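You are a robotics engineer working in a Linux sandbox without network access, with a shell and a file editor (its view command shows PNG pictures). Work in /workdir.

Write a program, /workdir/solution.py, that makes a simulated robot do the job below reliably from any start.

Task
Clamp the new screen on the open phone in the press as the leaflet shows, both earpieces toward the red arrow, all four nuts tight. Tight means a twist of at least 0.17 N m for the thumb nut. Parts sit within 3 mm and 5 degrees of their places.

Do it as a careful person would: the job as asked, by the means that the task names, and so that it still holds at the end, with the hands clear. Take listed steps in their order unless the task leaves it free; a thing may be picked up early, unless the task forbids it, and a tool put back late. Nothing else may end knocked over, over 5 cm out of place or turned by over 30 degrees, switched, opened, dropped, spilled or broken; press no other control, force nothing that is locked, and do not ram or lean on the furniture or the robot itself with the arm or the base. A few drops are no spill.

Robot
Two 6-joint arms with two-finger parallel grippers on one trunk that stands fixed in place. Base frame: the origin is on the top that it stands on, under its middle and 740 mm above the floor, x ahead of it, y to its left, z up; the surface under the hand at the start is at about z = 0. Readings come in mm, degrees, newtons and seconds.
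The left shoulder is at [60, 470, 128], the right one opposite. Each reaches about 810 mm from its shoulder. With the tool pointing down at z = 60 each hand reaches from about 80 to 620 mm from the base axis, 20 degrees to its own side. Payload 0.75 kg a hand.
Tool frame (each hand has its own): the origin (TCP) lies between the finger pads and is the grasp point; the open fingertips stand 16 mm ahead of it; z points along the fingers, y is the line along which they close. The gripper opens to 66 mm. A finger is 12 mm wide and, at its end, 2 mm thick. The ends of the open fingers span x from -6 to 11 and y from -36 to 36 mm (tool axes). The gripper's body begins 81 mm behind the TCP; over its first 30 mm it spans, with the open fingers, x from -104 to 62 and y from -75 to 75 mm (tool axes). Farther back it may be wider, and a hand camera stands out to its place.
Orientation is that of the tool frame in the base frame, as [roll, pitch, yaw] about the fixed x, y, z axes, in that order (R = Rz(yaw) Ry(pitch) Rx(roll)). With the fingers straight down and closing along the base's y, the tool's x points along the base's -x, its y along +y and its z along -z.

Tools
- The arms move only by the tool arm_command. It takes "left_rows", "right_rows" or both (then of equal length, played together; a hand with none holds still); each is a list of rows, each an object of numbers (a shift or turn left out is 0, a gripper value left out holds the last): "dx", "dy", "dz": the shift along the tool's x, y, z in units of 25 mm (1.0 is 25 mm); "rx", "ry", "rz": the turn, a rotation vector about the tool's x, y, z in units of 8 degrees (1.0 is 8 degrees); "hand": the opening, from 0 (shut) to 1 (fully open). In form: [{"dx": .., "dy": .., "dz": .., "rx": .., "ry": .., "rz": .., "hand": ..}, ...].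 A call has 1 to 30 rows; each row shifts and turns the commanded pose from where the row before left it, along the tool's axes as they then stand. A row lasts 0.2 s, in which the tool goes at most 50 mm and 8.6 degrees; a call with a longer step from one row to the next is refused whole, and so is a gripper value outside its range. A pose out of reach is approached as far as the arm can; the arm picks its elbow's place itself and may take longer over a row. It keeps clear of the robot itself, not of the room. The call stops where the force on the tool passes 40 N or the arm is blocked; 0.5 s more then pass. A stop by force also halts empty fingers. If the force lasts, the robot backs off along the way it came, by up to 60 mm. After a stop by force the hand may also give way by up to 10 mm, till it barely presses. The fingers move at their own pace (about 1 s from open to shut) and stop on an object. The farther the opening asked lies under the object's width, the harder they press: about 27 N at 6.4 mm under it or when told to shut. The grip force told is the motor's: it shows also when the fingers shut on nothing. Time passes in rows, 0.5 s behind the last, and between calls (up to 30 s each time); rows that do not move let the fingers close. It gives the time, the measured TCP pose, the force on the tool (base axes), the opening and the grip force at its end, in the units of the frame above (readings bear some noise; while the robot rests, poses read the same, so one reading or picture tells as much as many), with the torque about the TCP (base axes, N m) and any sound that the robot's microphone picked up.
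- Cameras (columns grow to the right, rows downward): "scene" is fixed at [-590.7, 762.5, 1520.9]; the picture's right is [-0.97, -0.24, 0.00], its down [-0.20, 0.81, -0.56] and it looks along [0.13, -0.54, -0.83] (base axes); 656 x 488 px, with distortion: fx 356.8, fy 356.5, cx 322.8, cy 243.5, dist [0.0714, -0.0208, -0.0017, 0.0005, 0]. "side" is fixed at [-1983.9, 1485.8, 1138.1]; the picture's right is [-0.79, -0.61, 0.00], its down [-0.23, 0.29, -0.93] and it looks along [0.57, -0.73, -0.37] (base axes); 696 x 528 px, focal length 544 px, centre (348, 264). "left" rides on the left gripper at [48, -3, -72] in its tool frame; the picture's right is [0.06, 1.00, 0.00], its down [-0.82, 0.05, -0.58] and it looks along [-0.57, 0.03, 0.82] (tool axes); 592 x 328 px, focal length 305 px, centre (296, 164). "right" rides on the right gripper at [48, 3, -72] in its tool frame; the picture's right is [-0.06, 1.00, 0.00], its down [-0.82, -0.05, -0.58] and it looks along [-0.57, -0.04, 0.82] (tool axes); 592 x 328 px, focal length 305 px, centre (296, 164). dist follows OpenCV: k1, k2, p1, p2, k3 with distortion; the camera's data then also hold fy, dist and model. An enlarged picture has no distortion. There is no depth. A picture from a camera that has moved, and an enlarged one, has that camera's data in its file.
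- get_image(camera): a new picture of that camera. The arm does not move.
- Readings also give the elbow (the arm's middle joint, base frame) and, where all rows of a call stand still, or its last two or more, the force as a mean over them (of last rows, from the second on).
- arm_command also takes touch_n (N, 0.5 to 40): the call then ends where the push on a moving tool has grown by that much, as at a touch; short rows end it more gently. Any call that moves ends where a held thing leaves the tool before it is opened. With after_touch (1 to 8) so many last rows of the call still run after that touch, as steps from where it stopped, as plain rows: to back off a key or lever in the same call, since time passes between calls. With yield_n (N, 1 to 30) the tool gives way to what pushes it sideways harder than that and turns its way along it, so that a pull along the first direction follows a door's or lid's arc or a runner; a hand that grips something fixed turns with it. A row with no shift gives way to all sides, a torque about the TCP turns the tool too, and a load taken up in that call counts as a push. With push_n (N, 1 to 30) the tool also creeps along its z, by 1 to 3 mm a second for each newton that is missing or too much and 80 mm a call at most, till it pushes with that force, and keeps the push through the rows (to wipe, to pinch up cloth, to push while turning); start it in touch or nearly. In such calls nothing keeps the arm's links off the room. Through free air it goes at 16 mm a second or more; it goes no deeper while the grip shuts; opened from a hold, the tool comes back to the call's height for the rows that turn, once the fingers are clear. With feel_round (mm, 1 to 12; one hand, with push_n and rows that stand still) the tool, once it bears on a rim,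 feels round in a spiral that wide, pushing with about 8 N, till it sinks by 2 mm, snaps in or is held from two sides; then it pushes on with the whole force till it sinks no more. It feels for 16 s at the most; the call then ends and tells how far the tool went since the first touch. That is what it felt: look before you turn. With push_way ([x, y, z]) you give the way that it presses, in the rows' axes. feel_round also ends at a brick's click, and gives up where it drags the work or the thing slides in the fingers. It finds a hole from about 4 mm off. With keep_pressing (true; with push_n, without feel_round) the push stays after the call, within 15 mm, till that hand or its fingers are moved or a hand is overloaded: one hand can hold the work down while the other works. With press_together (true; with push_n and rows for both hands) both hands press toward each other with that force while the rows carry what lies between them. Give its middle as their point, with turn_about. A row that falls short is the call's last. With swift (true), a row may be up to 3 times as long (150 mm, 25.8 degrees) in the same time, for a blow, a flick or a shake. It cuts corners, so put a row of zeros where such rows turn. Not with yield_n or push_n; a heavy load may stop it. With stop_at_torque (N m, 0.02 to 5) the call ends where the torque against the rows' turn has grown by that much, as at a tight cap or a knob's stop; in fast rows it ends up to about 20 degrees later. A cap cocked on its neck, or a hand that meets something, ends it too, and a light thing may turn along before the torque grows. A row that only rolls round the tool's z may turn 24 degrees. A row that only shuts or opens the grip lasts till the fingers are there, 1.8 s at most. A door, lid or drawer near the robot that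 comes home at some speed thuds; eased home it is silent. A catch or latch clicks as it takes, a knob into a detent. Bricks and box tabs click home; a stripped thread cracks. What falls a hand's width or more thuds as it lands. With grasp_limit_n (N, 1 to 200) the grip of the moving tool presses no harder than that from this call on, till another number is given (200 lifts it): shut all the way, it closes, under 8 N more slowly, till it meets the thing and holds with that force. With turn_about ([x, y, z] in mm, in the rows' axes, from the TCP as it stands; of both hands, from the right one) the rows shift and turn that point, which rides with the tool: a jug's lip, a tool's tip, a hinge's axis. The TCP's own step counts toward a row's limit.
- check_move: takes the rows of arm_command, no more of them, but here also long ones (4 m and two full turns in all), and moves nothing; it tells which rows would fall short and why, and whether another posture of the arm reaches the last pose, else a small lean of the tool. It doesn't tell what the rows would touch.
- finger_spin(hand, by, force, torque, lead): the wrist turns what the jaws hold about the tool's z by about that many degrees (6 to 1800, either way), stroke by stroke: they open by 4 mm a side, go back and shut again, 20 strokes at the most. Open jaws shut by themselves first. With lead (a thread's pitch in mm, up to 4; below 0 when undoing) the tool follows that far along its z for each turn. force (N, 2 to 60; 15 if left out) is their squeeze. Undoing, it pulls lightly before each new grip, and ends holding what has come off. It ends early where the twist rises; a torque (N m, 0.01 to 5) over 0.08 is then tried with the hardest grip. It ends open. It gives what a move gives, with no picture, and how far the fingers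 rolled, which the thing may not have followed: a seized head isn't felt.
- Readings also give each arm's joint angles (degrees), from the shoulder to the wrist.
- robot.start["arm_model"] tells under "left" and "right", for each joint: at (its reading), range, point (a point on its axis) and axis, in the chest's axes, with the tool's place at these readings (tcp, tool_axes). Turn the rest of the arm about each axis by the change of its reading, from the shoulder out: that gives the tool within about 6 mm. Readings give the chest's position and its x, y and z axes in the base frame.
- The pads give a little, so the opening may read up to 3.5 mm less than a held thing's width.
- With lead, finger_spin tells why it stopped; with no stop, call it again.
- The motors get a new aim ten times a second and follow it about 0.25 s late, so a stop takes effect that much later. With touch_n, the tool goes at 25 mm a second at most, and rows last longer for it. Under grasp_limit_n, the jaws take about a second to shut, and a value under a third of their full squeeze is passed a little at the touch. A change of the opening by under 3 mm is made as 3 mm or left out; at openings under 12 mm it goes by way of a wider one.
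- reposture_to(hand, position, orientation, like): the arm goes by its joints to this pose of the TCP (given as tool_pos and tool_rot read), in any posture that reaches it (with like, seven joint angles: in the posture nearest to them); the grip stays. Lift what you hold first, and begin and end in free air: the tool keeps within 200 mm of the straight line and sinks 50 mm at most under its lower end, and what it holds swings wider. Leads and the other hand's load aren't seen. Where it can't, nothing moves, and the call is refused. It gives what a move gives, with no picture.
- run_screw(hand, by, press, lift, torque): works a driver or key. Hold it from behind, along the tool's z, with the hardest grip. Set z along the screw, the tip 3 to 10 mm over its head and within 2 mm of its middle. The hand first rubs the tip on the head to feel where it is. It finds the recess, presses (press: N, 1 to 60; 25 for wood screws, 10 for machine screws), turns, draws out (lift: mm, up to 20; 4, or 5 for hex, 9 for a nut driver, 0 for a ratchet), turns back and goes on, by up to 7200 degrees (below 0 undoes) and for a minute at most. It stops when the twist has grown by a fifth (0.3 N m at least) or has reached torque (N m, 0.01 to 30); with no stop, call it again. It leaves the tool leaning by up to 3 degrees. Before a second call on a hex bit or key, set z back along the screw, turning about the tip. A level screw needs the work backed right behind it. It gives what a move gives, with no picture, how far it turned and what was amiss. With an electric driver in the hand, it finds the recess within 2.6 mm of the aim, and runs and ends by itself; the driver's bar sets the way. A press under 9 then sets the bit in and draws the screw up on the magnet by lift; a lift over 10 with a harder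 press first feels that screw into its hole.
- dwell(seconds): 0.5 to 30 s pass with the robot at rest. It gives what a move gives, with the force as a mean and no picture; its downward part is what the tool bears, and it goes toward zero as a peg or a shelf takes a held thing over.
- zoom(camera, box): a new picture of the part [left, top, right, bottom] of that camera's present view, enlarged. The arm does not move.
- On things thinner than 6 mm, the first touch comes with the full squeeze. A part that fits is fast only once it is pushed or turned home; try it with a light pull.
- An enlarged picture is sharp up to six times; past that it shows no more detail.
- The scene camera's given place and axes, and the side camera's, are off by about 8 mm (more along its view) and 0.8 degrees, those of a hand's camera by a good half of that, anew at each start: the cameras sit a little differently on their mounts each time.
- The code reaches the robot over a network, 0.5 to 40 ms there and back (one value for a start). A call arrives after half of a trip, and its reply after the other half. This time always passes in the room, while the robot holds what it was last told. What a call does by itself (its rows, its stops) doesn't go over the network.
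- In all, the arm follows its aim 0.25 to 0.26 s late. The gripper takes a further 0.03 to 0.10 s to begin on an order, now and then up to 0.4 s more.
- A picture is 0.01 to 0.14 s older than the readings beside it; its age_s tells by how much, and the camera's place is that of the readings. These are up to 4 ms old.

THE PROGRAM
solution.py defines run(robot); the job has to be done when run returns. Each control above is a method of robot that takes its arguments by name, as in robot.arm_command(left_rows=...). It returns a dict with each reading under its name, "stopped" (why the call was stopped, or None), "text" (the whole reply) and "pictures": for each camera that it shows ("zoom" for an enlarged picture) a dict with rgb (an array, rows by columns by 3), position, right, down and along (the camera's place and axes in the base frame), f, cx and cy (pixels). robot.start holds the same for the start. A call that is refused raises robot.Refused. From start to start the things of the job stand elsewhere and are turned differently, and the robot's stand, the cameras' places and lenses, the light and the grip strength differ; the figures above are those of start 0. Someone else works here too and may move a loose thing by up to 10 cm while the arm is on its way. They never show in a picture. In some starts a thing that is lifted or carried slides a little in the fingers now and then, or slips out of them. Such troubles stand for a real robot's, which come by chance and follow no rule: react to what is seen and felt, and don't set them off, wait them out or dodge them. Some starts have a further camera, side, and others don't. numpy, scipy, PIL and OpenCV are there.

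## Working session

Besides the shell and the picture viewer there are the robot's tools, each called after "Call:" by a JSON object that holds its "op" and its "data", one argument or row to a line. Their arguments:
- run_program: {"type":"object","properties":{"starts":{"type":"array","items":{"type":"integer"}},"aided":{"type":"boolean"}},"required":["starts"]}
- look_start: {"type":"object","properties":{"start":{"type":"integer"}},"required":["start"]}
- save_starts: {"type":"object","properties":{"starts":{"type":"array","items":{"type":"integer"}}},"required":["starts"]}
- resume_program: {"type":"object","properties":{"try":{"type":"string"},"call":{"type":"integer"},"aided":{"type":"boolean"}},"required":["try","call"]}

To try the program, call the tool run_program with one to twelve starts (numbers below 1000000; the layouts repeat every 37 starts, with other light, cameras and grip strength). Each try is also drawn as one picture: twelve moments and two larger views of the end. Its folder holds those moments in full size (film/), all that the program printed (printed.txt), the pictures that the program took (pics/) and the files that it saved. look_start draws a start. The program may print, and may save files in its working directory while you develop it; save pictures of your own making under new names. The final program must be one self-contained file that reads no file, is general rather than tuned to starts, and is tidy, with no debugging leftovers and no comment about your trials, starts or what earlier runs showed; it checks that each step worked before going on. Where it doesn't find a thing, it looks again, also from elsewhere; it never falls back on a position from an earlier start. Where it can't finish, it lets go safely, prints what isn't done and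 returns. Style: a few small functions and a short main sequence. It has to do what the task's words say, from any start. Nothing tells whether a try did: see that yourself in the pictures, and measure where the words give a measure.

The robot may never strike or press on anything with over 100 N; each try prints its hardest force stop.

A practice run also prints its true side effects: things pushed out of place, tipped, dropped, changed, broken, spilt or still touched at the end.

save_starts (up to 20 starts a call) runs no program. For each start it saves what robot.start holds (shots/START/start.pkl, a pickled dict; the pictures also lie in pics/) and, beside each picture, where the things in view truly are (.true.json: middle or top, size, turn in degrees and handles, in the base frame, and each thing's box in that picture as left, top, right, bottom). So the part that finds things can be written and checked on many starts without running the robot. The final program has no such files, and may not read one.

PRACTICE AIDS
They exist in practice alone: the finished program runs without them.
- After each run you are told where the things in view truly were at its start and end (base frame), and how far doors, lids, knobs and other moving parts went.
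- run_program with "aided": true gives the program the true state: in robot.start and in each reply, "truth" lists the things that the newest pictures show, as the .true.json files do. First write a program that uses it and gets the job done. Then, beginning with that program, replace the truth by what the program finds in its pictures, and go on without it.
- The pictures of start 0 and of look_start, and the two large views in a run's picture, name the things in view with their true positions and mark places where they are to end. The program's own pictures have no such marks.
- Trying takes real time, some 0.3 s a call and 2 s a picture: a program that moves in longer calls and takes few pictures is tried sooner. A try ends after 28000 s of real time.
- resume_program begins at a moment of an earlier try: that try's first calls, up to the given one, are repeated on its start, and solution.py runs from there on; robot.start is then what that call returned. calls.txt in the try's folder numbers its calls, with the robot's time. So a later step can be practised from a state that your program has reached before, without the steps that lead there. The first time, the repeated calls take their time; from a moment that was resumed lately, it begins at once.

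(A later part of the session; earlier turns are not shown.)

Call:
{"op": "run_program", "data": {
  "starts": [90,91,92,93,94,97,99,102,103,106,113,117],
  "aided": false
}}

```text
start 90: the program ran to its end; ended at 2174 s after 2118 calls; force stops 0; side effects: none; picture: runs/036_start90/film.png
truly, at the start (base frame, mm): press bed middle [233.0, 333.0, 18.0], turned 1.0 degrees; open phone middle [180.0, 214.0, 18.0], turned -90.0 degrees; new screen middle [261.0, 215.0, 15.0], turned -91.0 degrees; press pad middle [336.0, 214.0, 18.0], turned -90.0 degrees; pressure plate middle [124.0, -176.0, 4.0], turned -136.0 degrees; guide pin middle [348.0, -174.0, 26.0], turned 90.0 degrees; guide pin middle [348.0, -212.0, 26.0], turned 90.0 degrees; guide pin middle [348.0, -250.0, 26.0], turned 90.0 degrees; guide pin middle [348.0, -288.0, 26.0], turned 90.0 degrees; clamp bar middle [303.0, 121.0, 5.0], turned -90.0 degrees; clamp bar middle [226.0, -384.0, 5.0], turned -80.0 degrees; thumb nut middle [65.0, -79.0, 7.0], turned 164.0 degrees; thumb nut middle [300.0, -20.0, 7.0], turned -26.0 degrees; thumb nut middle [251.0, -297.0, 7.0], turned -60.0 degrees; thumb nut middle [299.0, -108.0, 7.0], turned 0.0 degrees; leaflet middle [485.0, 25.0, 133.0], turned -90.0 degrees
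truly, at the end (base frame, mm): press bed middle [218.0, -7.0, 21.0], turned -90.0 degrees; open phone middle [218.0, -6.0, 29.0], turned -90.0 degrees; new screen middle [218.0, -5.0, 35.0], turned -90.0 degrees; press pad middle [218.0, -5.0, 40.0], turned -90.0 degrees; pressure plate middle [218.0, -5.0, 48.0], turned -90.0 degrees; guide pin middle [204.0, 61.0, 28.0], turned 120.0 degrees; guide pin middle [233.0, 61.0, 28.0], turned 150.0 degrees; clamp bar middle [217.0, 33.0, 57.0], turned -90.0 degrees; clamp bar middle [219.0, -45.0, 57.0], turned -90.0 degrees; thumb nut middle [251.0, -44.0, 69.0], turned -140.0 degrees; thumb nut middle [185.0, 32.0, 69.0], turned 127.0 degrees; thumb nut middle [251.0, 32.0, 69.0], turned -135.0 degrees; thumb nut middle [185.0, -44.0, 69.0], turned 71.0 degrees

start 91: the program ran to its end; ended at 3175 s after 3523 calls; force stops 0; side effects: none; picture: runs/036_start91/film.png
truly, at the start (base frame, mm): press bed middle [255.0, 370.0, 18.0], turned 0.0 degrees; open phone middle [180.0, 264.0, 18.0], turned -90.0 degrees; new screen middle [258.0, 264.0, 15.0], turned -90.0 degrees; press pad middle [336.0, 264.0, 18.0], turned -90.0 degrees; pressure plate middle [60.0, -207.0, 4.0], turned 99.0 degrees; guide pin middle [348.0, -124.0, 26.0], turned 90.0 degrees; guide pin middle [348.0, -162.0, 26.0], turned 90.0 degrees; guide pin middle [348.0, -200.0, 26.0], turned 90.0 degrees; guide pin middle [348.0, -238.0, 26.0], turned 90.0 degrees; clamp bar middle [133.0, -324.0, 5.0], turned -112.0 degrees; clamp bar middle [112.0, 92.0, 5.0], turned 87.0 degrees; thumb nut middle [312.0, -287.0, 7.0], turned -77.0 degrees; thumb nut middle [209.0, -205.0, 7.0], turned 146.0 degrees;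 thumb nut middle [103.0, -102.0, 7.0], turned 51.0 degrees; thumb nut middle [307.0, -344.0, 7.0], turned 66.0 degrees; leaflet middle [487.0, 44.0, 133.0], turned -90.0 degrees
truly, at the end (base frame, mm): press bed middle [219.0, 44.0, 21.0], turned -90.0 degrees; open phone middle [218.0, 44.0, 29.0], turned -89.0 degrees; new screen middle [217.0, 45.0, 34.0], turned -90.0 degrees; press pad middle [218.0, 44.0, 40.0], turned -91.0 degrees; pressure plate middle [218.0, 43.0, 48.0], turned 89.0 degrees; guide pin middle [233.0, 111.0, 28.0], turned 120.0 degrees; guide pin middle [203.0, 111.0, 28.0], turned 90.0 degrees; guide pin middle [232.0, -23.0, 28.0], turned 120.0 degrees; clamp bar middle [218.0, 5.0, 57.0], turned -90.0 degrees; clamp bar middle [219.0, 82.0, 57.0], turned 90.0 degrees; thumb nut middle [251.0, 82.0, 68.0], turned -60.0 degrees; thumb nut middle [251.0, 6.0, 68.0], turned -4.0 degrees; thumb nut middle [185.0, 6.0, 69.0], turned -118.0 degrees; thumb nut middle [185.0, 82.0, 69.0], turned 118.0 degrees

start 92: the program ran to its end; ended at 3477 s after 3505 calls; force stops 0; side effects: none; picture: runs/036_start92/film.png
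truly, at the start (base frame, mm): press bed middle [258.0, 374.0, 18.0], turned 0.0 degrees; open phone middle [180.0, 264.0, 18.0], turned -90.0 degrees; new screen middle [258.0, 264.0, 15.0], turned -90.0 degrees; press pad middle [336.0, 264.0, 18.0], turned -90.0 degrees; pressure plate middle [350.0, -369.0, 4.0], turned 98.0 degrees; guide pin middle [348.0, -124.0, 26.0], turned 90.0 degrees; guide pin middle [348.0, -162.0, 26.0], turned 90.0 degrees; guide pin middle [348.0, -200.0, 26.0], turned 90.0 degrees; guide pin middle [348.0, -238.0, 26.0], turned 90.0 degrees; clamp bar middle [87.0, -145.0, 5.0], turned -52.0 degrees; clamp bar middle [185.0, -338.0, 5.0], turned 167.0 degrees; thumb nut middle [108.0, -58.0, 7.0], turned 12.0 degrees; thumb nut middle [241.0, -273.0, 7.0], turned -69.0 degrees; thumb nut middle [213.0, -110.0, 7.0], turned -78.0 degrees; thumb nut middle [325.0, -86.0, 7.0], turned 94.0 degrees; leaflet middle [481.0, 38.0, 133.0], turned -89.0 degrees
truly, at the end (base frame, mm): press bed middle [218.0, 44.0, 21.0], turned -90.0 degrees; open phone middle [219.0, 44.0, 29.0], turned -90.0 degrees; new screen middle [217.0, 45.0, 34.0], turned -90.0 degrees; press pad middle [217.0, 44.0, 40.0], turned -90.0 degrees; pressure plate middle [218.0, 45.0, 48.0], turned 89.0 degrees; guide pin middle [233.0, 111.0, 28.0], turned 120.0 degrees; guide pin middle [204.0, 111.0, 28.0], turned 90.0 degrees; guide pin middle [233.0, -23.0, 28.0], turned 90.0 degrees; guide pin middle [204.0, -23.0, 28.0], turned 150.0 degrees; clamp bar middle [217.0, 6.0, 57.0], turned -91.0 degrees; clamp bar middle [219.0, 81.0, 57.0], turned -90.0 degrees; thumb nut middle [251.0, 6.0, 68.0], turned -125.0 degrees; thumb nut middle [251.0, 82.0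, 68.0], turned 28.0 degrees; thumb nut middle [185.0, 82.0, 68.0], turned 113.0 degrees; thumb nut middle [185.0, 6.0, 68.0], turned -74.0 degrees

start 93: the program ran to its end; ended at 2833 s after 2870 calls; force stops 0; side effects: none; picture: runs/036_start93/film.png
truly, at the start (base frame, mm): press bed middle [408.0, 274.0, 18.0], turned 0.0 degrees; open phone middle [330.0, 164.0, 18.0], turned -90.0 degrees; new screen middle [408.0, 164.0, 15.0], turned -90.0 degrees; press pad middle [486.0, 164.0, 18.0], turned -90.0 degrees; pressure plate middle [320.0, -203.0, 4.0], turned -34.0 degrees; clamp bar middle [464.0, -154.0, 5.0], turned 111.0 degrees; clamp bar middle [158.0, -26.0, 5.0], turned -27.0 degrees; thumb nut middle [220.0, -207.0, 7.0], turned -175.0 degrees; thumb nut middle [575.0, -340.0, 7.0], turned -178.0 degrees; thumb nut middle [383.0, -316.0, 7.0], turned -93.0 degrees; thumb nut middle [210.0, -254.0, 7.0], turned 138.0 degrees; leaflet middle [627.0, -67.0, 133.0], turned -90.0 degrees
truly, at the end (base frame, mm): press bed middle [368.0, -56.0, 21.0], turned -90.0 degrees; open phone middle [368.0, -57.0, 29.0], turned -89.0 degrees; new screen middle [368.0, -56.0, 34.0], turned -90.0 degrees; press pad middle [367.0, -56.0, 40.0], turned -90.0 degrees; pressure plate middle [368.0, -55.0, 48.0], turned 90.0 degrees; clamp bar middle [368.0, -95.0, 57.0], turned 90.0 degrees; clamp bar middle [368.0, -17.0, 57.0], turned -90.0 degrees; thumb nut middle [401.0, -94.0, 68.0], turned 26.0 degrees; thumb nut middle [401.0, -18.0, 68.0], turned 145.0 degrees; thumb nut middle [335.0, -18.0, 68.0], turned 148.0 degrees; thumb nut middle [335.0, -94.0, 68.0], turned -46.0 degrees

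start 94: the program ran to its end; ended at 2190 s after 2208 calls; force stops 0; side effects: none; picture: runs/036_start94/film.png
truly, at the start (base frame, mm): press bed middle [258.0, 324.0, 18.0], turned 0.0 degrees; open phone middle [180.0, 214.0, 18.0], turned -90.0 degrees; new screen middle [258.0, 214.0, 15.0], turned -90.0 degrees; press pad middle [336.0, 214.0, 18.0], turned -90.0 degrees; pressure plate middle [67.0, -274.0, 4.0], turned 86.0 degrees; guide pin middle [348.0, -174.0, 26.0], turned 90.0 degrees; guide pin middle [348.0, -212.0, 26.0], turned 90.0 degrees; guide pin middle [348.0, -250.0, 26.0], turned 90.0 degrees; guide pin middle [348.0, -288.0, 26.0], turned 90.0 degrees; clamp bar middle [63.0, -139.0, 5.0], turned -133.0 degrees; clamp bar middle [187.0, -222.0, 5.0], turned 73.0 degrees; thumb nut middle [194.0, -169.0, 7.0], turned -107.0 degrees; thumb nut middle [174.0, -370.0, 7.0], turned 110.0 degrees; thumb nut middle [272.0, -350.0, 7.0], turned -7.0 degrees; thumb nut middle [257.0, -400.0, 7.0], turned 65.0 degrees; leaflet middle [487.0, -6.0, 133.0], turned -90.0 degrees
truly, at the end (base frame, mm): press bed middle [219.0, -7.0, 21.0], turned -90.0 degrees; open phone middle [218.0, -6.0, 29.0], turned -90.0 degrees; new screen middle [218.0, -5.0, 35.0], turned -90.0 degrees; press pad middle [218.0, -6.0, 40.0], turned -90.0 degrees; pressure plate middle [218.0, -5.0, 48.0], turned 90.0 degrees; clamp bar middle [218.0, -43.0, 57.0], turned -90.0 degrees; clamp bar middle [218.0, 32.0, 57.0], turned 90.0 degrees; thumb nut middle [185.0, -44.0, 69.0], turned -109.0 degrees; thumb nut middle [251.0, -44.0, 69.0], turned 128.0 degrees; thumb nut middle [185.0, 32.0, 69.0], turned -97.0 degrees; thumb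 nut middle [251.0, 32.0, 69.0], turned 10.0 degrees

start 97: the program ran to its end; ended at 2617 s after 2772 calls; force stops 8, the hardest at 40 N; side effects: none; picture: runs/036_start97/film.png
truly, at the start (base frame, mm): press bed middle [411.0, 281.0, 18.0], turned -3.0 degrees; open phone middle [330.0, 164.0, 18.0], turned -90.0 degrees; new screen middle [408.0, 164.0, 15.0], turned -90.0 degrees; press pad middle [486.0, 164.0, 18.0], turned -90.0 degrees; pressure plate middle [101.0, -133.0, 4.0], turned 39.0 degrees; guide pin middle [498.0, -224.0, 26.0], turned 90.0 degrees; guide pin middle [498.0, -262.0, 26.0], turned 90.0 degrees; guide pin middle [498.0, -300.0, 26.0], turned 90.0 degrees; guide pin middle [498.0, -338.0, 26.0], turned 90.0 degrees; clamp bar middle [369.0, -251.0, 5.0], turned 148.0 degrees; clamp bar middle [209.0, -267.0, 5.0], turned -86.0 degrees; thumb nut middle [576.0, -389.0, 7.0], turned 118.0 degrees; thumb nut middle [296.0, -113.0, 9.0], turned 36.0 degrees; thumb nut middle [258.0, -372.0, 7.0], turned 103.0 degrees; thumb nut middle [472.0, -108.0, 7.0], turned -148.0 degrees; leaflet middle [637.0, -56.0, 133.0], turned -90.0 degrees
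truly, at the end (base frame, mm): press bed middle [369.0, -56.0, 21.0], turned -90.0 degrees; open phone middle [368.0, -56.0, 29.0], turned -89.0 degrees; new screen middle [368.0, -56.0, 34.0], turned -89.0 degrees; press pad middle [368.0, -55.0, 40.0], turned -91.0 degrees; pressure plate middle [368.0, -55.0, 48.0], turned 89.0 degrees; guide pin middle [354.0, 11.0, 28.0], turned 138.0 degrees; guide pin middle [383.0, 11.0, 28.0], turned 90.0 degrees; guide pin middle [383.0, -123.0, 28.0], turned 137.0 degrees; clamp bar middle [367.0, -94.0, 56.0], turned 89.0 degrees; clamp bar middle [369.0, -18.0, 57.0], turned -90.0 degrees; thumb nut middle [401.0, -18.0, 69.0], turned 3.0 degrees; thumb nut middle [401.0, -94.0, 68.0], turned -64.0 degrees; thumb nut middle [335.0, -18.0, 68.0], turned -34.0 degrees; thumb nut middle [335.0, -94.0, 68.0], turned 30.0 degrees

start 99: the program ran to its end; ended at 2586 s after 2721 calls; force stops 0; side effects: none; picture: runs/036_start99/film.png
truly, at the start (base frame, mm): press bed middle [258.0, 324.0, 18.0], turned 0.0 degrees; open phone middle [180.0, 214.0, 18.0], turned -90.0 degrees; new screen middle [261.0, 212.0, 15.0], turned -91.0 degrees; press pad middle [336.0, 214.0, 18.0], turned -90.0 degrees; pressure plate middle [113.0, -163.0, 4.0], turned -130.0 degrees; guide pin middle [348.0, -174.0, 26.0], turned 90.0 degrees; guide pin middle [348.0, -212.0, 26.0], turned 90.0 degrees; clamp bar middle [186.0, -346.0, 5.0], turned 85.0 degrees; clamp bar middle [382.0, -380.0, 5.0], turned -147.0 degrees; thumb nut middle [355.0, 51.0, 7.0], turned -106.0 degrees; leaflet middle [487.0, -6.0, 133.0], turned -90.0 degrees
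truly, at the end (base frame, mm): press bed middle [218.0, -6.0, 21.0], turned -90.0 degrees; open phone middle [218.0, -7.0, 29.0], turned -90.0 degrees; new screen middle [219.0, -7.0, 34.0], turned -89.0 degrees; press pad middle [217.0, -6.0, 40.0], turned -90.0 degrees; pressure plate middle [217.0, -7.0, 48.0], turned -90.0 degrees; guide pin middle [204.0, 61.0, 28.0], turned 120.0 degrees; clamp bar middle [218.0, -45.0, 57.0], turned 90.0 degrees; clamp bar middle [218.0, 32.0, 57.0], turned -91.0 degrees; thumb nut middle [185.0, 32.0, 68.0], turned 94.0 degrees; thumb nut middle [185.0, -44.0, 68.0], turned 129.0 degrees; thumb nut middle [251.0, 32.0, 69.0], turned -107.0 degrees; thumb nut middle [251.0, -44.0, 69.0], turned 127.0 degrees

start 102: the program ran to its end; ended at 3277 s after 3225 calls; force stops 0; side effects: none; picture: runs/036_start102/film.png
truly, at the start (base frame, mm): press bed middle [232.0, 327.0, 18.0], turned -6.0 degrees; open phone middle [180.0, 214.0, 18.0], turned -90.0 degrees; new screen middle [258.0, 214.0, 15.0], turned -90.0 degrees; press pad middle [336.0, 214.0, 18.0], turned -90.0 degrees; pressure plate middle [213.0, -197.0, 4.0], turned -121.0 degrees; guide pin middle [348.0, -174.0, 26.0], turned 90.0 degrees; guide pin middle [348.0, -212.0, 26.0], turned 90.0 degrees; guide pin middle [348.0, -250.0, 26.0], turned 90.0 degrees; guide pin middle [348.0, -288.0, 26.0], turned 90.0 degrees; clamp bar middle [384.0, -360.0, 5.0], turned -108.0 degrees; clamp bar middle [195.0, -326.0, 5.0], turned -178.0 degrees; thumb nut middle [277.0, 118.0, 7.0], turned -106.0 degrees; thumb nut middle [322.0, -71.0, 7.0], turned 60.0 degrees; thumb nut middle [283.0, -384.0, 7.0], turned -58.0 degrees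; thumb nut middle [118.0, -126.0, 7.0], turned 161.0 degrees; leaflet middle [487.0, -6.0, 133.0], turned -90.0 degrees
truly, at the end (base frame, mm): press bed middle [219.0, -6.0, 21.0], turned -90.0 degrees; open phone middle [218.0, -5.0, 29.0], turned -89.0 degrees; new screen middle [218.0, -4.0, 34.0], turned -90.0 degrees; press pad middle [218.0, -5.0, 40.0], turned -90.0 degrees; pressure plate middle [218.0, -5.0, 48.0], turned -90.0 degrees; guide pin middle [204.0, 61.0, 28.0], turned 105.0 degrees; guide pin middle [233.0, 61.0, 28.0], turned 150.0 degrees; guide pin middle [233.0, -73.0, 28.0], turned 120.0 degrees; guide pin middle [204.0, -73.0, 28.0], turned 150.0 degrees; clamp bar middle [218.0, 32.0, 57.0], turned -90.0 degrees; clamp bar middle [218.0, -44.0, 56.0], turned 90.0 degrees; thumb nut middle [185.0, -44.0, 68.0], turned 100.0 degrees; thumb nut middle [185.0, 32.0, 68.0], turned -51.0 degrees; thumb nut middle [251.0, 32.0, 69.0], turned -156.0 degrees; thumb nut middle [251.0, -44.0, 68.0], turned -11.0 degrees

start 103: the program ran to its end; ended at 2815 s after 2737 calls; force stops 0; side effects: none; picture: runs/036_start103/film.png
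truly, at the start (base frame, mm): press bed middle [433.0, 381.0, 18.0], turned 4.0 degrees; open phone middle [330.0, 264.0, 18.0], turned -90.0 degrees; new screen middle [408.0, 264.0, 15.0], turned -90.0 degrees; press pad middle [486.0, 261.0, 18.0], turned -92.0 degrees; pressure plate middle [264.0, -312.0, 4.0], turned 50.0 degrees; guide pin middle [498.0, -124.0, 26.0], turned 90.0 degrees; guide pin middle [498.0, -162.0, 26.0], turned 90.0 degrees; guide pin middle [498.0, -200.0, 26.0], turned 90.0 degrees; guide pin middle [498.0, -238.0, 26.0], turned 90.0 degrees; clamp bar middle [129.0, -50.0, 5.0], turned 95.0 degrees; clamp bar middle [535.0, -371.0, 5.0], turned 53.0 degrees; thumb nut middle [347.0, -320.0, 7.0], turned -145.0 degrees; thumb nut middle [443.0, -316.0, 7.0], turned -35.0 degrees; thumb nut middle [226.0, -110.0, 7.0], turned -106.0 degrees; thumb nut middle [282.0, -101.0, 7.0], turned 3.0 degrees; leaflet middle [637.0, 44.0, 133.0], turned -90.0 degrees
truly, at the end (base frame, mm): press bed middle [368.0, 43.0, 21.0], turned -90.0 degrees; open phone middle [369.0, 44.0, 29.0], turned -90.0 degrees; new screen middle [369.0, 44.0, 35.0], turned -90.0 degrees; press pad middle [368.0, 44.0, 40.0], turned -90.0 degrees; pressure plate middle [368.0, 45.0, 48.0], turned 90.0 degrees; guide pin middle [354.0, 111.0, 28.0], turned 149.0 degrees; guide pin middle [382.0, 111.0, 28.0], turned 120.0 degrees; guide pin middle [354.0, -23.0, 28.0], turned 90.0 degrees; guide pin middle [382.0, -23.0, 28.0], turned 90.0 degrees; clamp bar middle [367.0, 82.0, 57.0], turned 90.0 degrees; clamp bar middle [368.0, 5.0, 57.0], turned 90.0 degrees; thumb nut middle [401.0, 6.0, 69.0], turned -176.0 degrees; thumb nut middle [335.0, 82.0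, 69.0], turned -122.0 degrees; thumb nut middle [401.0, 82.0, 69.0], turned -153.0 degrees; thumb nut middle [335.0, 6.0, 69.0], turned -19.0 degrees

start 106: the program ran to its end; ended at 2463 s after 2515 calls; force stops 0; side effects: none; picture: runs/036_start106/film.png
truly, at the start (base frame, mm): press bed middle [404.0, 279.0, 18.0], turned -4.0 degrees; open phone middle [330.0, 164.0, 18.0], turned -90.0 degrees; new screen middle [408.0, 164.0, 15.0], turned -90.0 degrees; press pad middle [486.0, 161.0, 18.0], turned -91.0 degrees; pressure plate middle [114.0, -245.0, 4.0], turned -132.0 degrees; guide pin middle [498.0, -224.0, 26.0], turned 90.0 degrees; guide pin middle [498.0, -262.0, 26.0], turned 90.0 degrees; guide pin middle [498.0, -300.0, 26.0], turned 90.0 degrees; clamp bar middle [273.0, 30.0, 5.0], turned 179.0 degrees; clamp bar middle [380.0, -219.0, 5.0], turned 15.0 degrees; thumb nut middle [358.0, 73.0, 8.0], turned 43.0 degrees; thumb nut middle [180.0, -223.0, 11.0], turned -44.0 degrees; thumb nut middle [302.0, -374.0, 7.0], turned -86.0 degrees; thumb nut middle [356.0, -327.0, 7.0], turned 24.0 degrees; leaflet middle [637.0, -56.0, 133.0], turned -90.0 degrees
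truly, at the end (base frame, mm): press bed middle [368.0, -57.0, 21.0], turned -90.0 degrees; open phone middle [368.0, -57.0, 29.0], turned -90.0 degrees; new screen middle [369.0, -56.0, 35.0], turned -89.0 degrees; press pad middle [367.0, -56.0, 40.0], turned -90.0 degrees; pressure plate middle [367.0, -56.0, 48.0], turned -90.0 degrees; clamp bar middle [367.0, -94.0, 57.0], turned 89.0 degrees; clamp bar middle [369.0, -18.0, 57.0], turned -91.0 degrees; thumb nut middle [401.0, -18.0, 69.0], turned -111.0 degrees; thumb nut middle [401.0, -94.0, 69.0], turned 13.0 degrees; thumb nut middle [335.0, -18.0, 69.0], turned -157.0 degrees; thumb nut middle [335.0, -94.0, 69.0], turned 15.0 degrees

start 113: the program ran to its end; ended at 2646 s after 2729 calls; force stops 3, the hardest at 40 N; side effects: none; picture: runs/036_start113/film.png
truly, at the start (base frame, mm): press bed middle [439.0, 272.0, 17.0], turned -2.0 degrees; open phone middle [330.0, 163.0, 18.0], turned -91.0 degrees; new screen middle [408.0, 164.0, 15.0], turned -90.0 degrees; press pad middle [486.0, 164.0, 18.0], turned -90.0 degrees; pressure plate middle [210.0, -110.0, 4.0], turned -174.0 degrees; guide pin middle [498.0, -224.0, 26.0], turned 90.0 degrees; guide pin middle [498.0, -262.0, 26.0], turned 90.0 degrees; guide pin middle [498.0, -300.0, 26.0], turned 90.0 degrees; guide pin middle [498.0, -338.0, 26.0], turned 90.0 degrees; clamp bar middle [297.0, -334.0, 5.0], turned 157.0 degrees; clamp bar middle [366.0, -190.0, 5.0], turned 119.0 degrees; thumb nut middle [206.0, -236.0, 7.0], turned -147.0 degrees; thumb nut middle [167.0, -124.0, 15.0], turned -163.0 degrees; thumb nut middle [410.0, -445.0, 7.0], turned 12.0 degrees; thumb nut middle [360.0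, -324.0, 7.0], turned -94.0 degrees; leaflet middle [637.0, -56.0, 133.0], turned -90.0 degrees
truly, at the end (base frame, mm): press bed middle [369.0, -56.0, 21.0], turned 90.0 degrees; open phone middle [368.0, -56.0, 29.0], turned -89.0 degrees; new screen middle [368.0, -56.0, 34.0], turned -89.0 degrees; press pad middle [368.0, -56.0, 40.0], turned -89.0 degrees; pressure plate middle [367.0, -54.0, 48.0], turned -90.0 degrees; guide pin middle [354.0, 11.0, 28.0], turned 120.0 degrees; guide pin middle [383.0, 11.0, 28.0], turned 90.0 degrees; clamp bar middle [369.0, -19.0, 57.0], turned 90.0 degrees; clamp bar middle [367.0, -93.0, 57.0], turned 90.0 degrees; thumb nut middle [335.0, -94.0, 68.0], turned 52.0 degrees; thumb nut middle [401.0, -94.0, 69.0], turned 6.0 degrees; thumb nut middle [401.0, -18.0, 69.0], turned -96.0 degrees; thumb nut middle [335.0, -18.0, 69.0], turned 166.0 degrees

start 117: the program ran to its end; ended at 2377 s after 2494 calls; force stops 0; side effects: none; picture: runs/036_start117/film.png
truly, at the start (base frame, mm): press bed middle [258.0, 274.0, 18.0], turned 0.0 degrees; open phone middle [180.0, 164.0, 18.0], turned -90.0 degrees; new screen middle [258.0, 164.0, 15.0], turned -90.0 degrees; press pad middle [336.0, 164.0, 18.0], turned -90.0 degrees; pressure plate middle [185.0, -240.0, 4.0], turned 118.0 degrees; guide pin middle [348.0, -224.0, 26.0], turned 90.0 degrees; guide pin middle [348.0, -262.0, 26.0], turned 90.0 degrees; guide pin middle [348.0, -300.0, 26.0], turned 90.0 degrees; guide pin middle [348.0, -338.0, 26.0], turned 90.0 degrees; clamp bar middle [333.0, -37.0, 5.0], turned -42.0 degrees; clamp bar middle [182.0, -368.0, 5.0], turned 103.0 degrees; thumb nut middle [327.0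, -440.0, 7.0], turned 105.0 degrees; thumb nut middle [98.0, -189.0, 7.0], turned -138.0 degrees; thumb nut middle [363.0, -45.0, 7.0], turned -170.0 degrees; leaflet middle [487.0, -56.0, 133.0], turned -90.0 degrees
truly, at the end (base frame, mm): press bed middle [218.0, -56.0, 21.0], turned -90.0 degrees; open phone middle [218.0, -55.0, 29.0], turned -89.0 degrees; new screen middle [218.0, -55.0, 34.0], turned -90.0 degrees; press pad middle [218.0, -57.0, 40.0], turned -91.0 degrees; pressure plate middle [218.0, -56.0, 48.0], turned 90.0 degrees; guide pin middle [204.0, 11.0, 28.0], turned 120.0 degrees; clamp bar middle [218.0, -95.0, 57.0], turned -90.0 degrees; clamp bar middle [219.0, -19.0, 57.0], turned 90.0 degrees; thumb nut middle [251.0, -94.0, 68.0], turned 29.0 degrees; thumb nut middle [185.0, -94.0, 68.0], turned 67.0 degrees; thumb nut middle [251.0, -18.0, 68.0], turned -42.0 degrees; thumb nut middle [185.0, -18.0, 68.0], turned 54.0 degrees
```

```bash
cd /workdir/runs; for d in 036_*; do echo "$d printed=[$(cat $d/printed.txt 2>/dev/null)] images=$(grep -c get_image $d/calls.txt) late_images=$(grep get_image $d/calls.txt | awk '$2>260' | wc -l) zooms=$(grep -c zoom $d/calls.txt) $(grep get_image $d/calls.txt | awk '{if ($2-p>40) printf "%s ", $2; p=$2}')"; done; cmp ../solution.py 036_start90/solution.py && echo same; awk '{$1="";$2="";$3="";print}' 036_*/calls.txt | sort | uniq -c | sort -rn | head -20; ls 036_start90; cd ..; python3 - <<'E'
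import cv2,glob,numpy as np
ims=[]
for s in [90, 91, 92, 93, 94, 97, 99, 102, 103, 106, 113, 117]:
    fs=sorted(glob.glob('runs/036_start%d/pics/*zoom*.png'%s),key=lambda f:int(f.split('/')[-1].split('_')[0]))
    row=[]
    for f in fs[-4:]:
        im=cv2.resize(cv2.imread(f),(444,246)); im=(255*(im/255.)**.75).astype(np.uint8)
        cv2.putText(im,str(s),(5,20),0,.7,(0,0,255),2); row.append(im)
    ims.append(np.hstack(row))
cv2.imwrite('/tmp/e1.png',np.vstack(ims[:6]));cv2.imwrite('/tmp/e2.png',np.vstack(ims[6:]))
E
```

```text
036_start102 printed=[] images=90 late_images=60 zooms=119 450.9 685.9 2628.2 2756.9 2887.7 
036_start103 printed=[] images=66 late_images=36 zooms=129 816.5 2403.9 2655.8 
036_start106 printed=[] images=42 late_images=12 zooms=109 743.4 
036_start113 printed=[] images=54 late_images=24 zooms=109 463.0 883.0 
036_start117 printed=[] images=30 late_images=0 zooms=107 
036_start90 printed=[] images=30 late_images=0 zooms=99 
036_start91 printed=[] images=78 late_images=48 zooms=124 729.4 976.6 1424.9 1592.9 
036_start92 printed=[] images=54 late_images=24 zooms=137 876.7 1220.6 
036_start93 printed=[] images=54 late_images=24 zooms=115 1193.4 
036_start94 printed=[] images=42 late_images=12 zooms=98 917.1 
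036_start97 printed=[] images=30 late_images=0 zooms=111 
036_start99 printed=[] images=30 late_images=0 zooms=108 
same
  20885    arm_command
   5739    reposture_to
   3637    dwell
   1365    zoom
   1191    check_move
    600    get_image
calls.txt
film
film.png
pics
printed.txt
solution.py
```

View /tmp/e1.png

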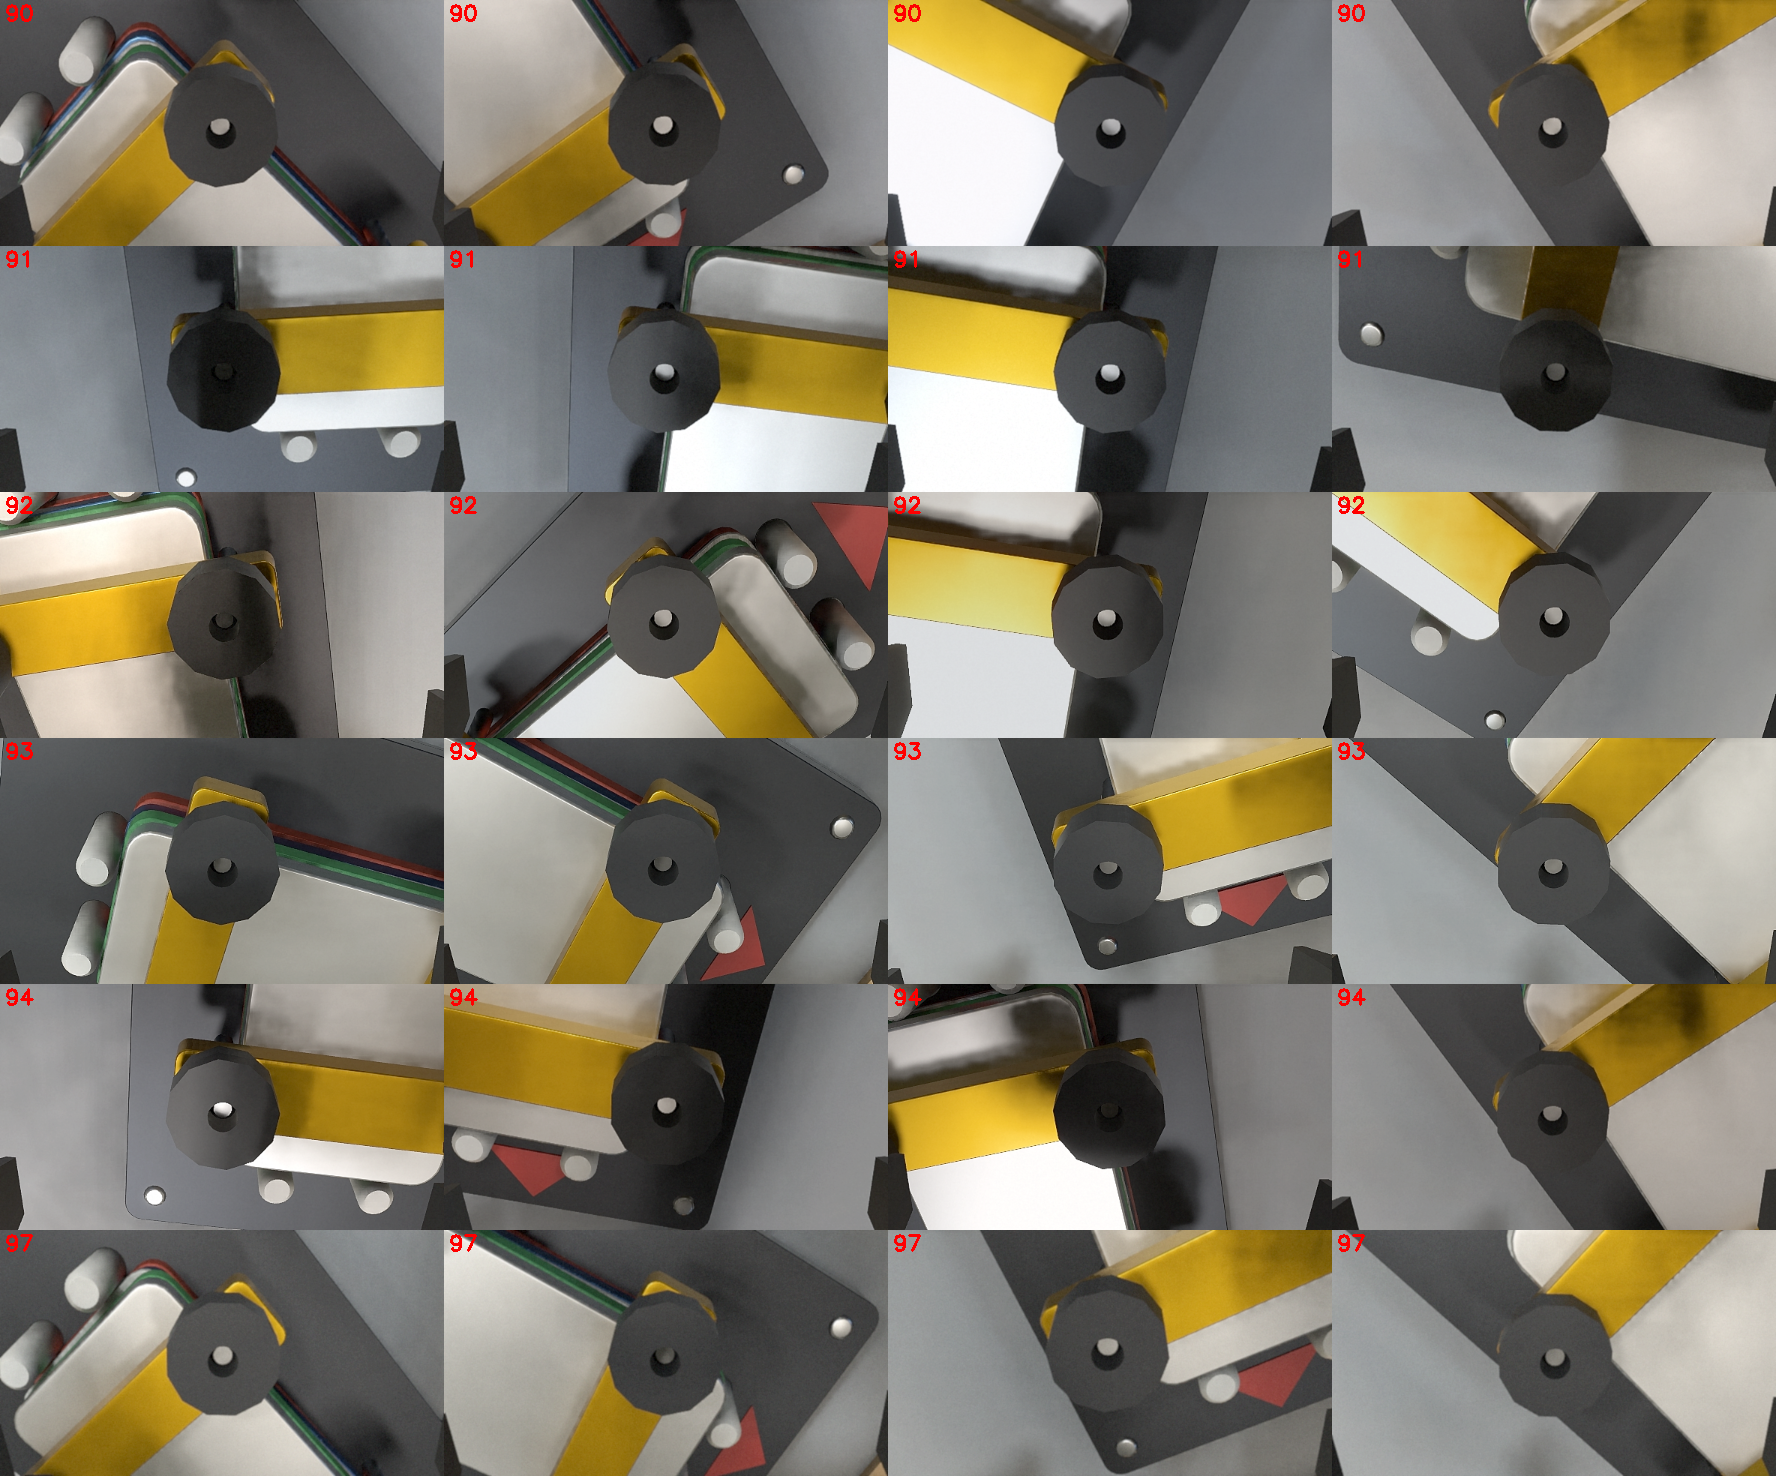

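View /tmp/e2.png

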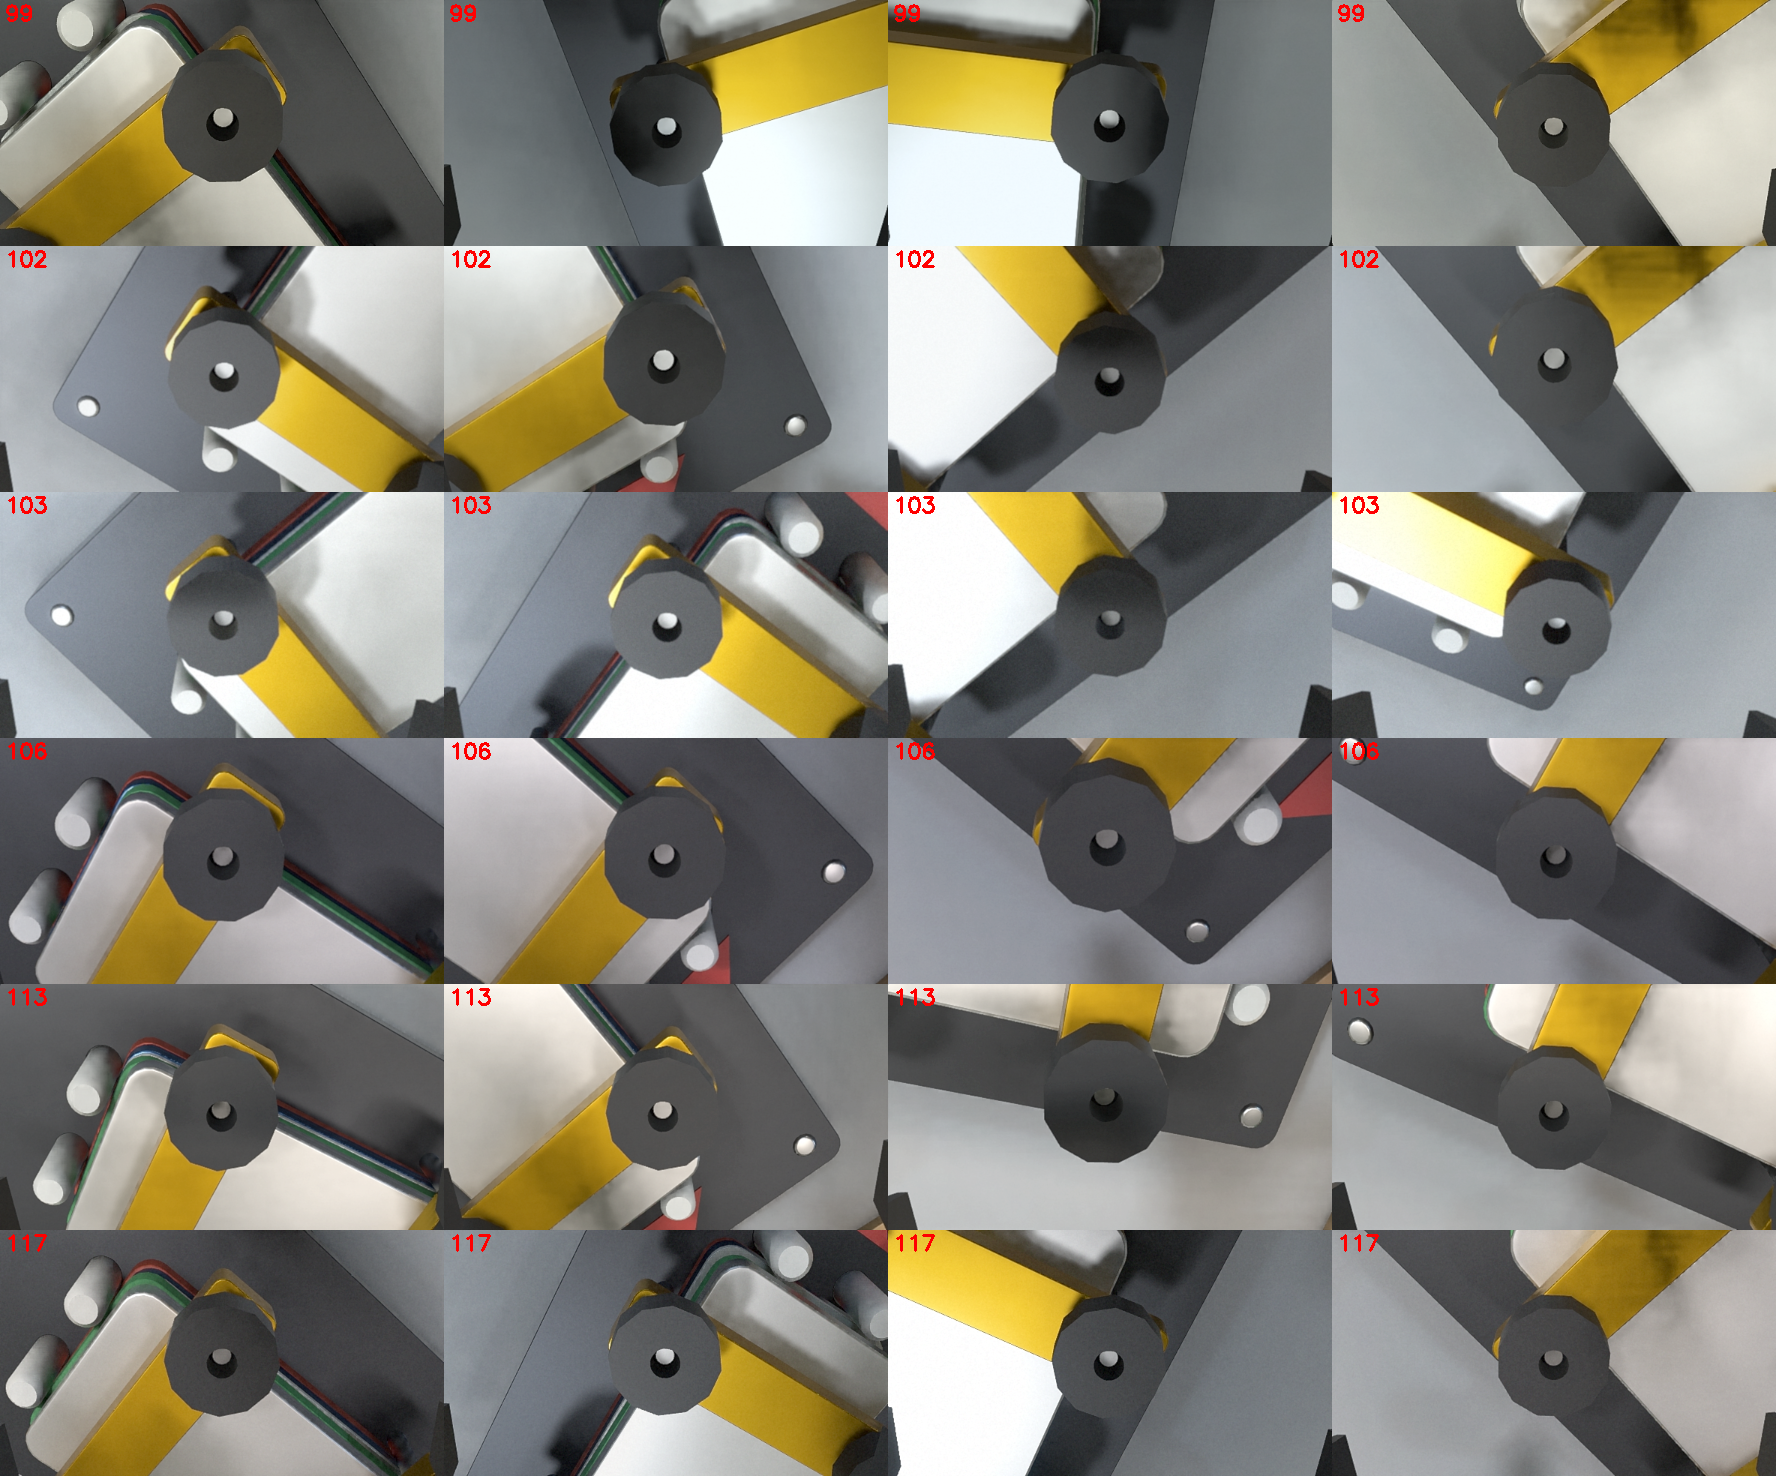

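```bash
cd /workdir; python3 - <<'E'
import cv2,glob,numpy as np
rows=[]
for s in [91,92,93,94,102,103,106,113]:
    d='runs/036_start%d/'%s
    calls=[l.split() for l in open(d+'calls.txt')]
    pc=[c for c in calls if c[3] in('zoom','get_image')]
    fs=sorted([f for f in glob.glob(d+'pics/*.png') if not f.split('/')[-1].startswith('000_')],key=lambda f:int(f.split('/')[-1].split('_')[0]))
    assert len(pc)==len(fs),(len(pc),len(fs))
    for i,c in enumerate(pc):
        if c[3]=='get_image' and i>30 and pc[i-1][3]=='zoom':
            row=[]
            nxt=[j for j in range(i,len(pc)) if pc[j][3]=='zoom'][:2]
            for j in [i-3,i-2,i-1]+nxt:
                im=cv2.resize(cv2.imread(fs[j]),(380,210)); im=(255*(im/255.)**.75).astype(np.uint8)
                cv2.putText(im,'%d %ss %s'%(s,pc[j][1],'after' if j>i else ''),(5,20),0,.6,(0,0,255),2); row.append(im)
            while len(row)<5: row.append(row[0]*0)
            rows.append(np.hstack(row))
            a=int(pc[i-1][0]); print(s,pc[i-1][1],c[1],' '.join('%s'%x[3][0] for x in calls[a:int(c[0])]))
for k in range(0,len(rows),7): cv2.imwrite('/tmp/t%d.png'%(k//7),np.vstack(rows[k:k+7]))
print(len(rows))
E
```

```text
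91 706.3 729.4 d r a a a a a a a d r a a a g
91 951.3 976.6 c c c c c c c a a a r r d r d r d a a a a a a a a a g
91 1402.6 1424.9 d r a a a a a a d r a a a g
91 1570.6 1592.9 d r a a a a a a d r a a a g
92 842.2 876.7 r r d r d r d a a a d r a a a a a a a d r a a a g
92 1198.6 1220.6 d r a a a a a a a d r a a a g
93 1172.0 1193.4 d r d r a a a a a a a a a g
93 1257.6 1279.0 d r d r a a a a a a a a a g
94 895.4 917.1 d r a a a a a a d r a a a g
102 418.6 450.9 r r d r d r d a a a d r d r a a a a a a a a a a g
102 665.8 685.9 d r a a a a a a a d r a a a g
102 2606.9 2628.2 d r a a a a a a d r a a a g
102 2735.5 2756.9 d r a a a a a a d r a a a g
102 2866.2 2887.7 d r a a a a a a d r a a a g
103 796.3 816.5 d r a a a a a a a d r a a a g
103 2383.7 2403.9 d r d r a a a a a a a a a g
103 2635.3 2655.8 d r d r a a a a a a a a a g
106 720.8 743.4 d r a a a a a a a d r a a a g
113 427.5 463.0 r r d r r d r d r d a a a a d r d r a a a a a a a a a g
113 862.5 883.0 d r a a a a a a a d r a a a g
20
```

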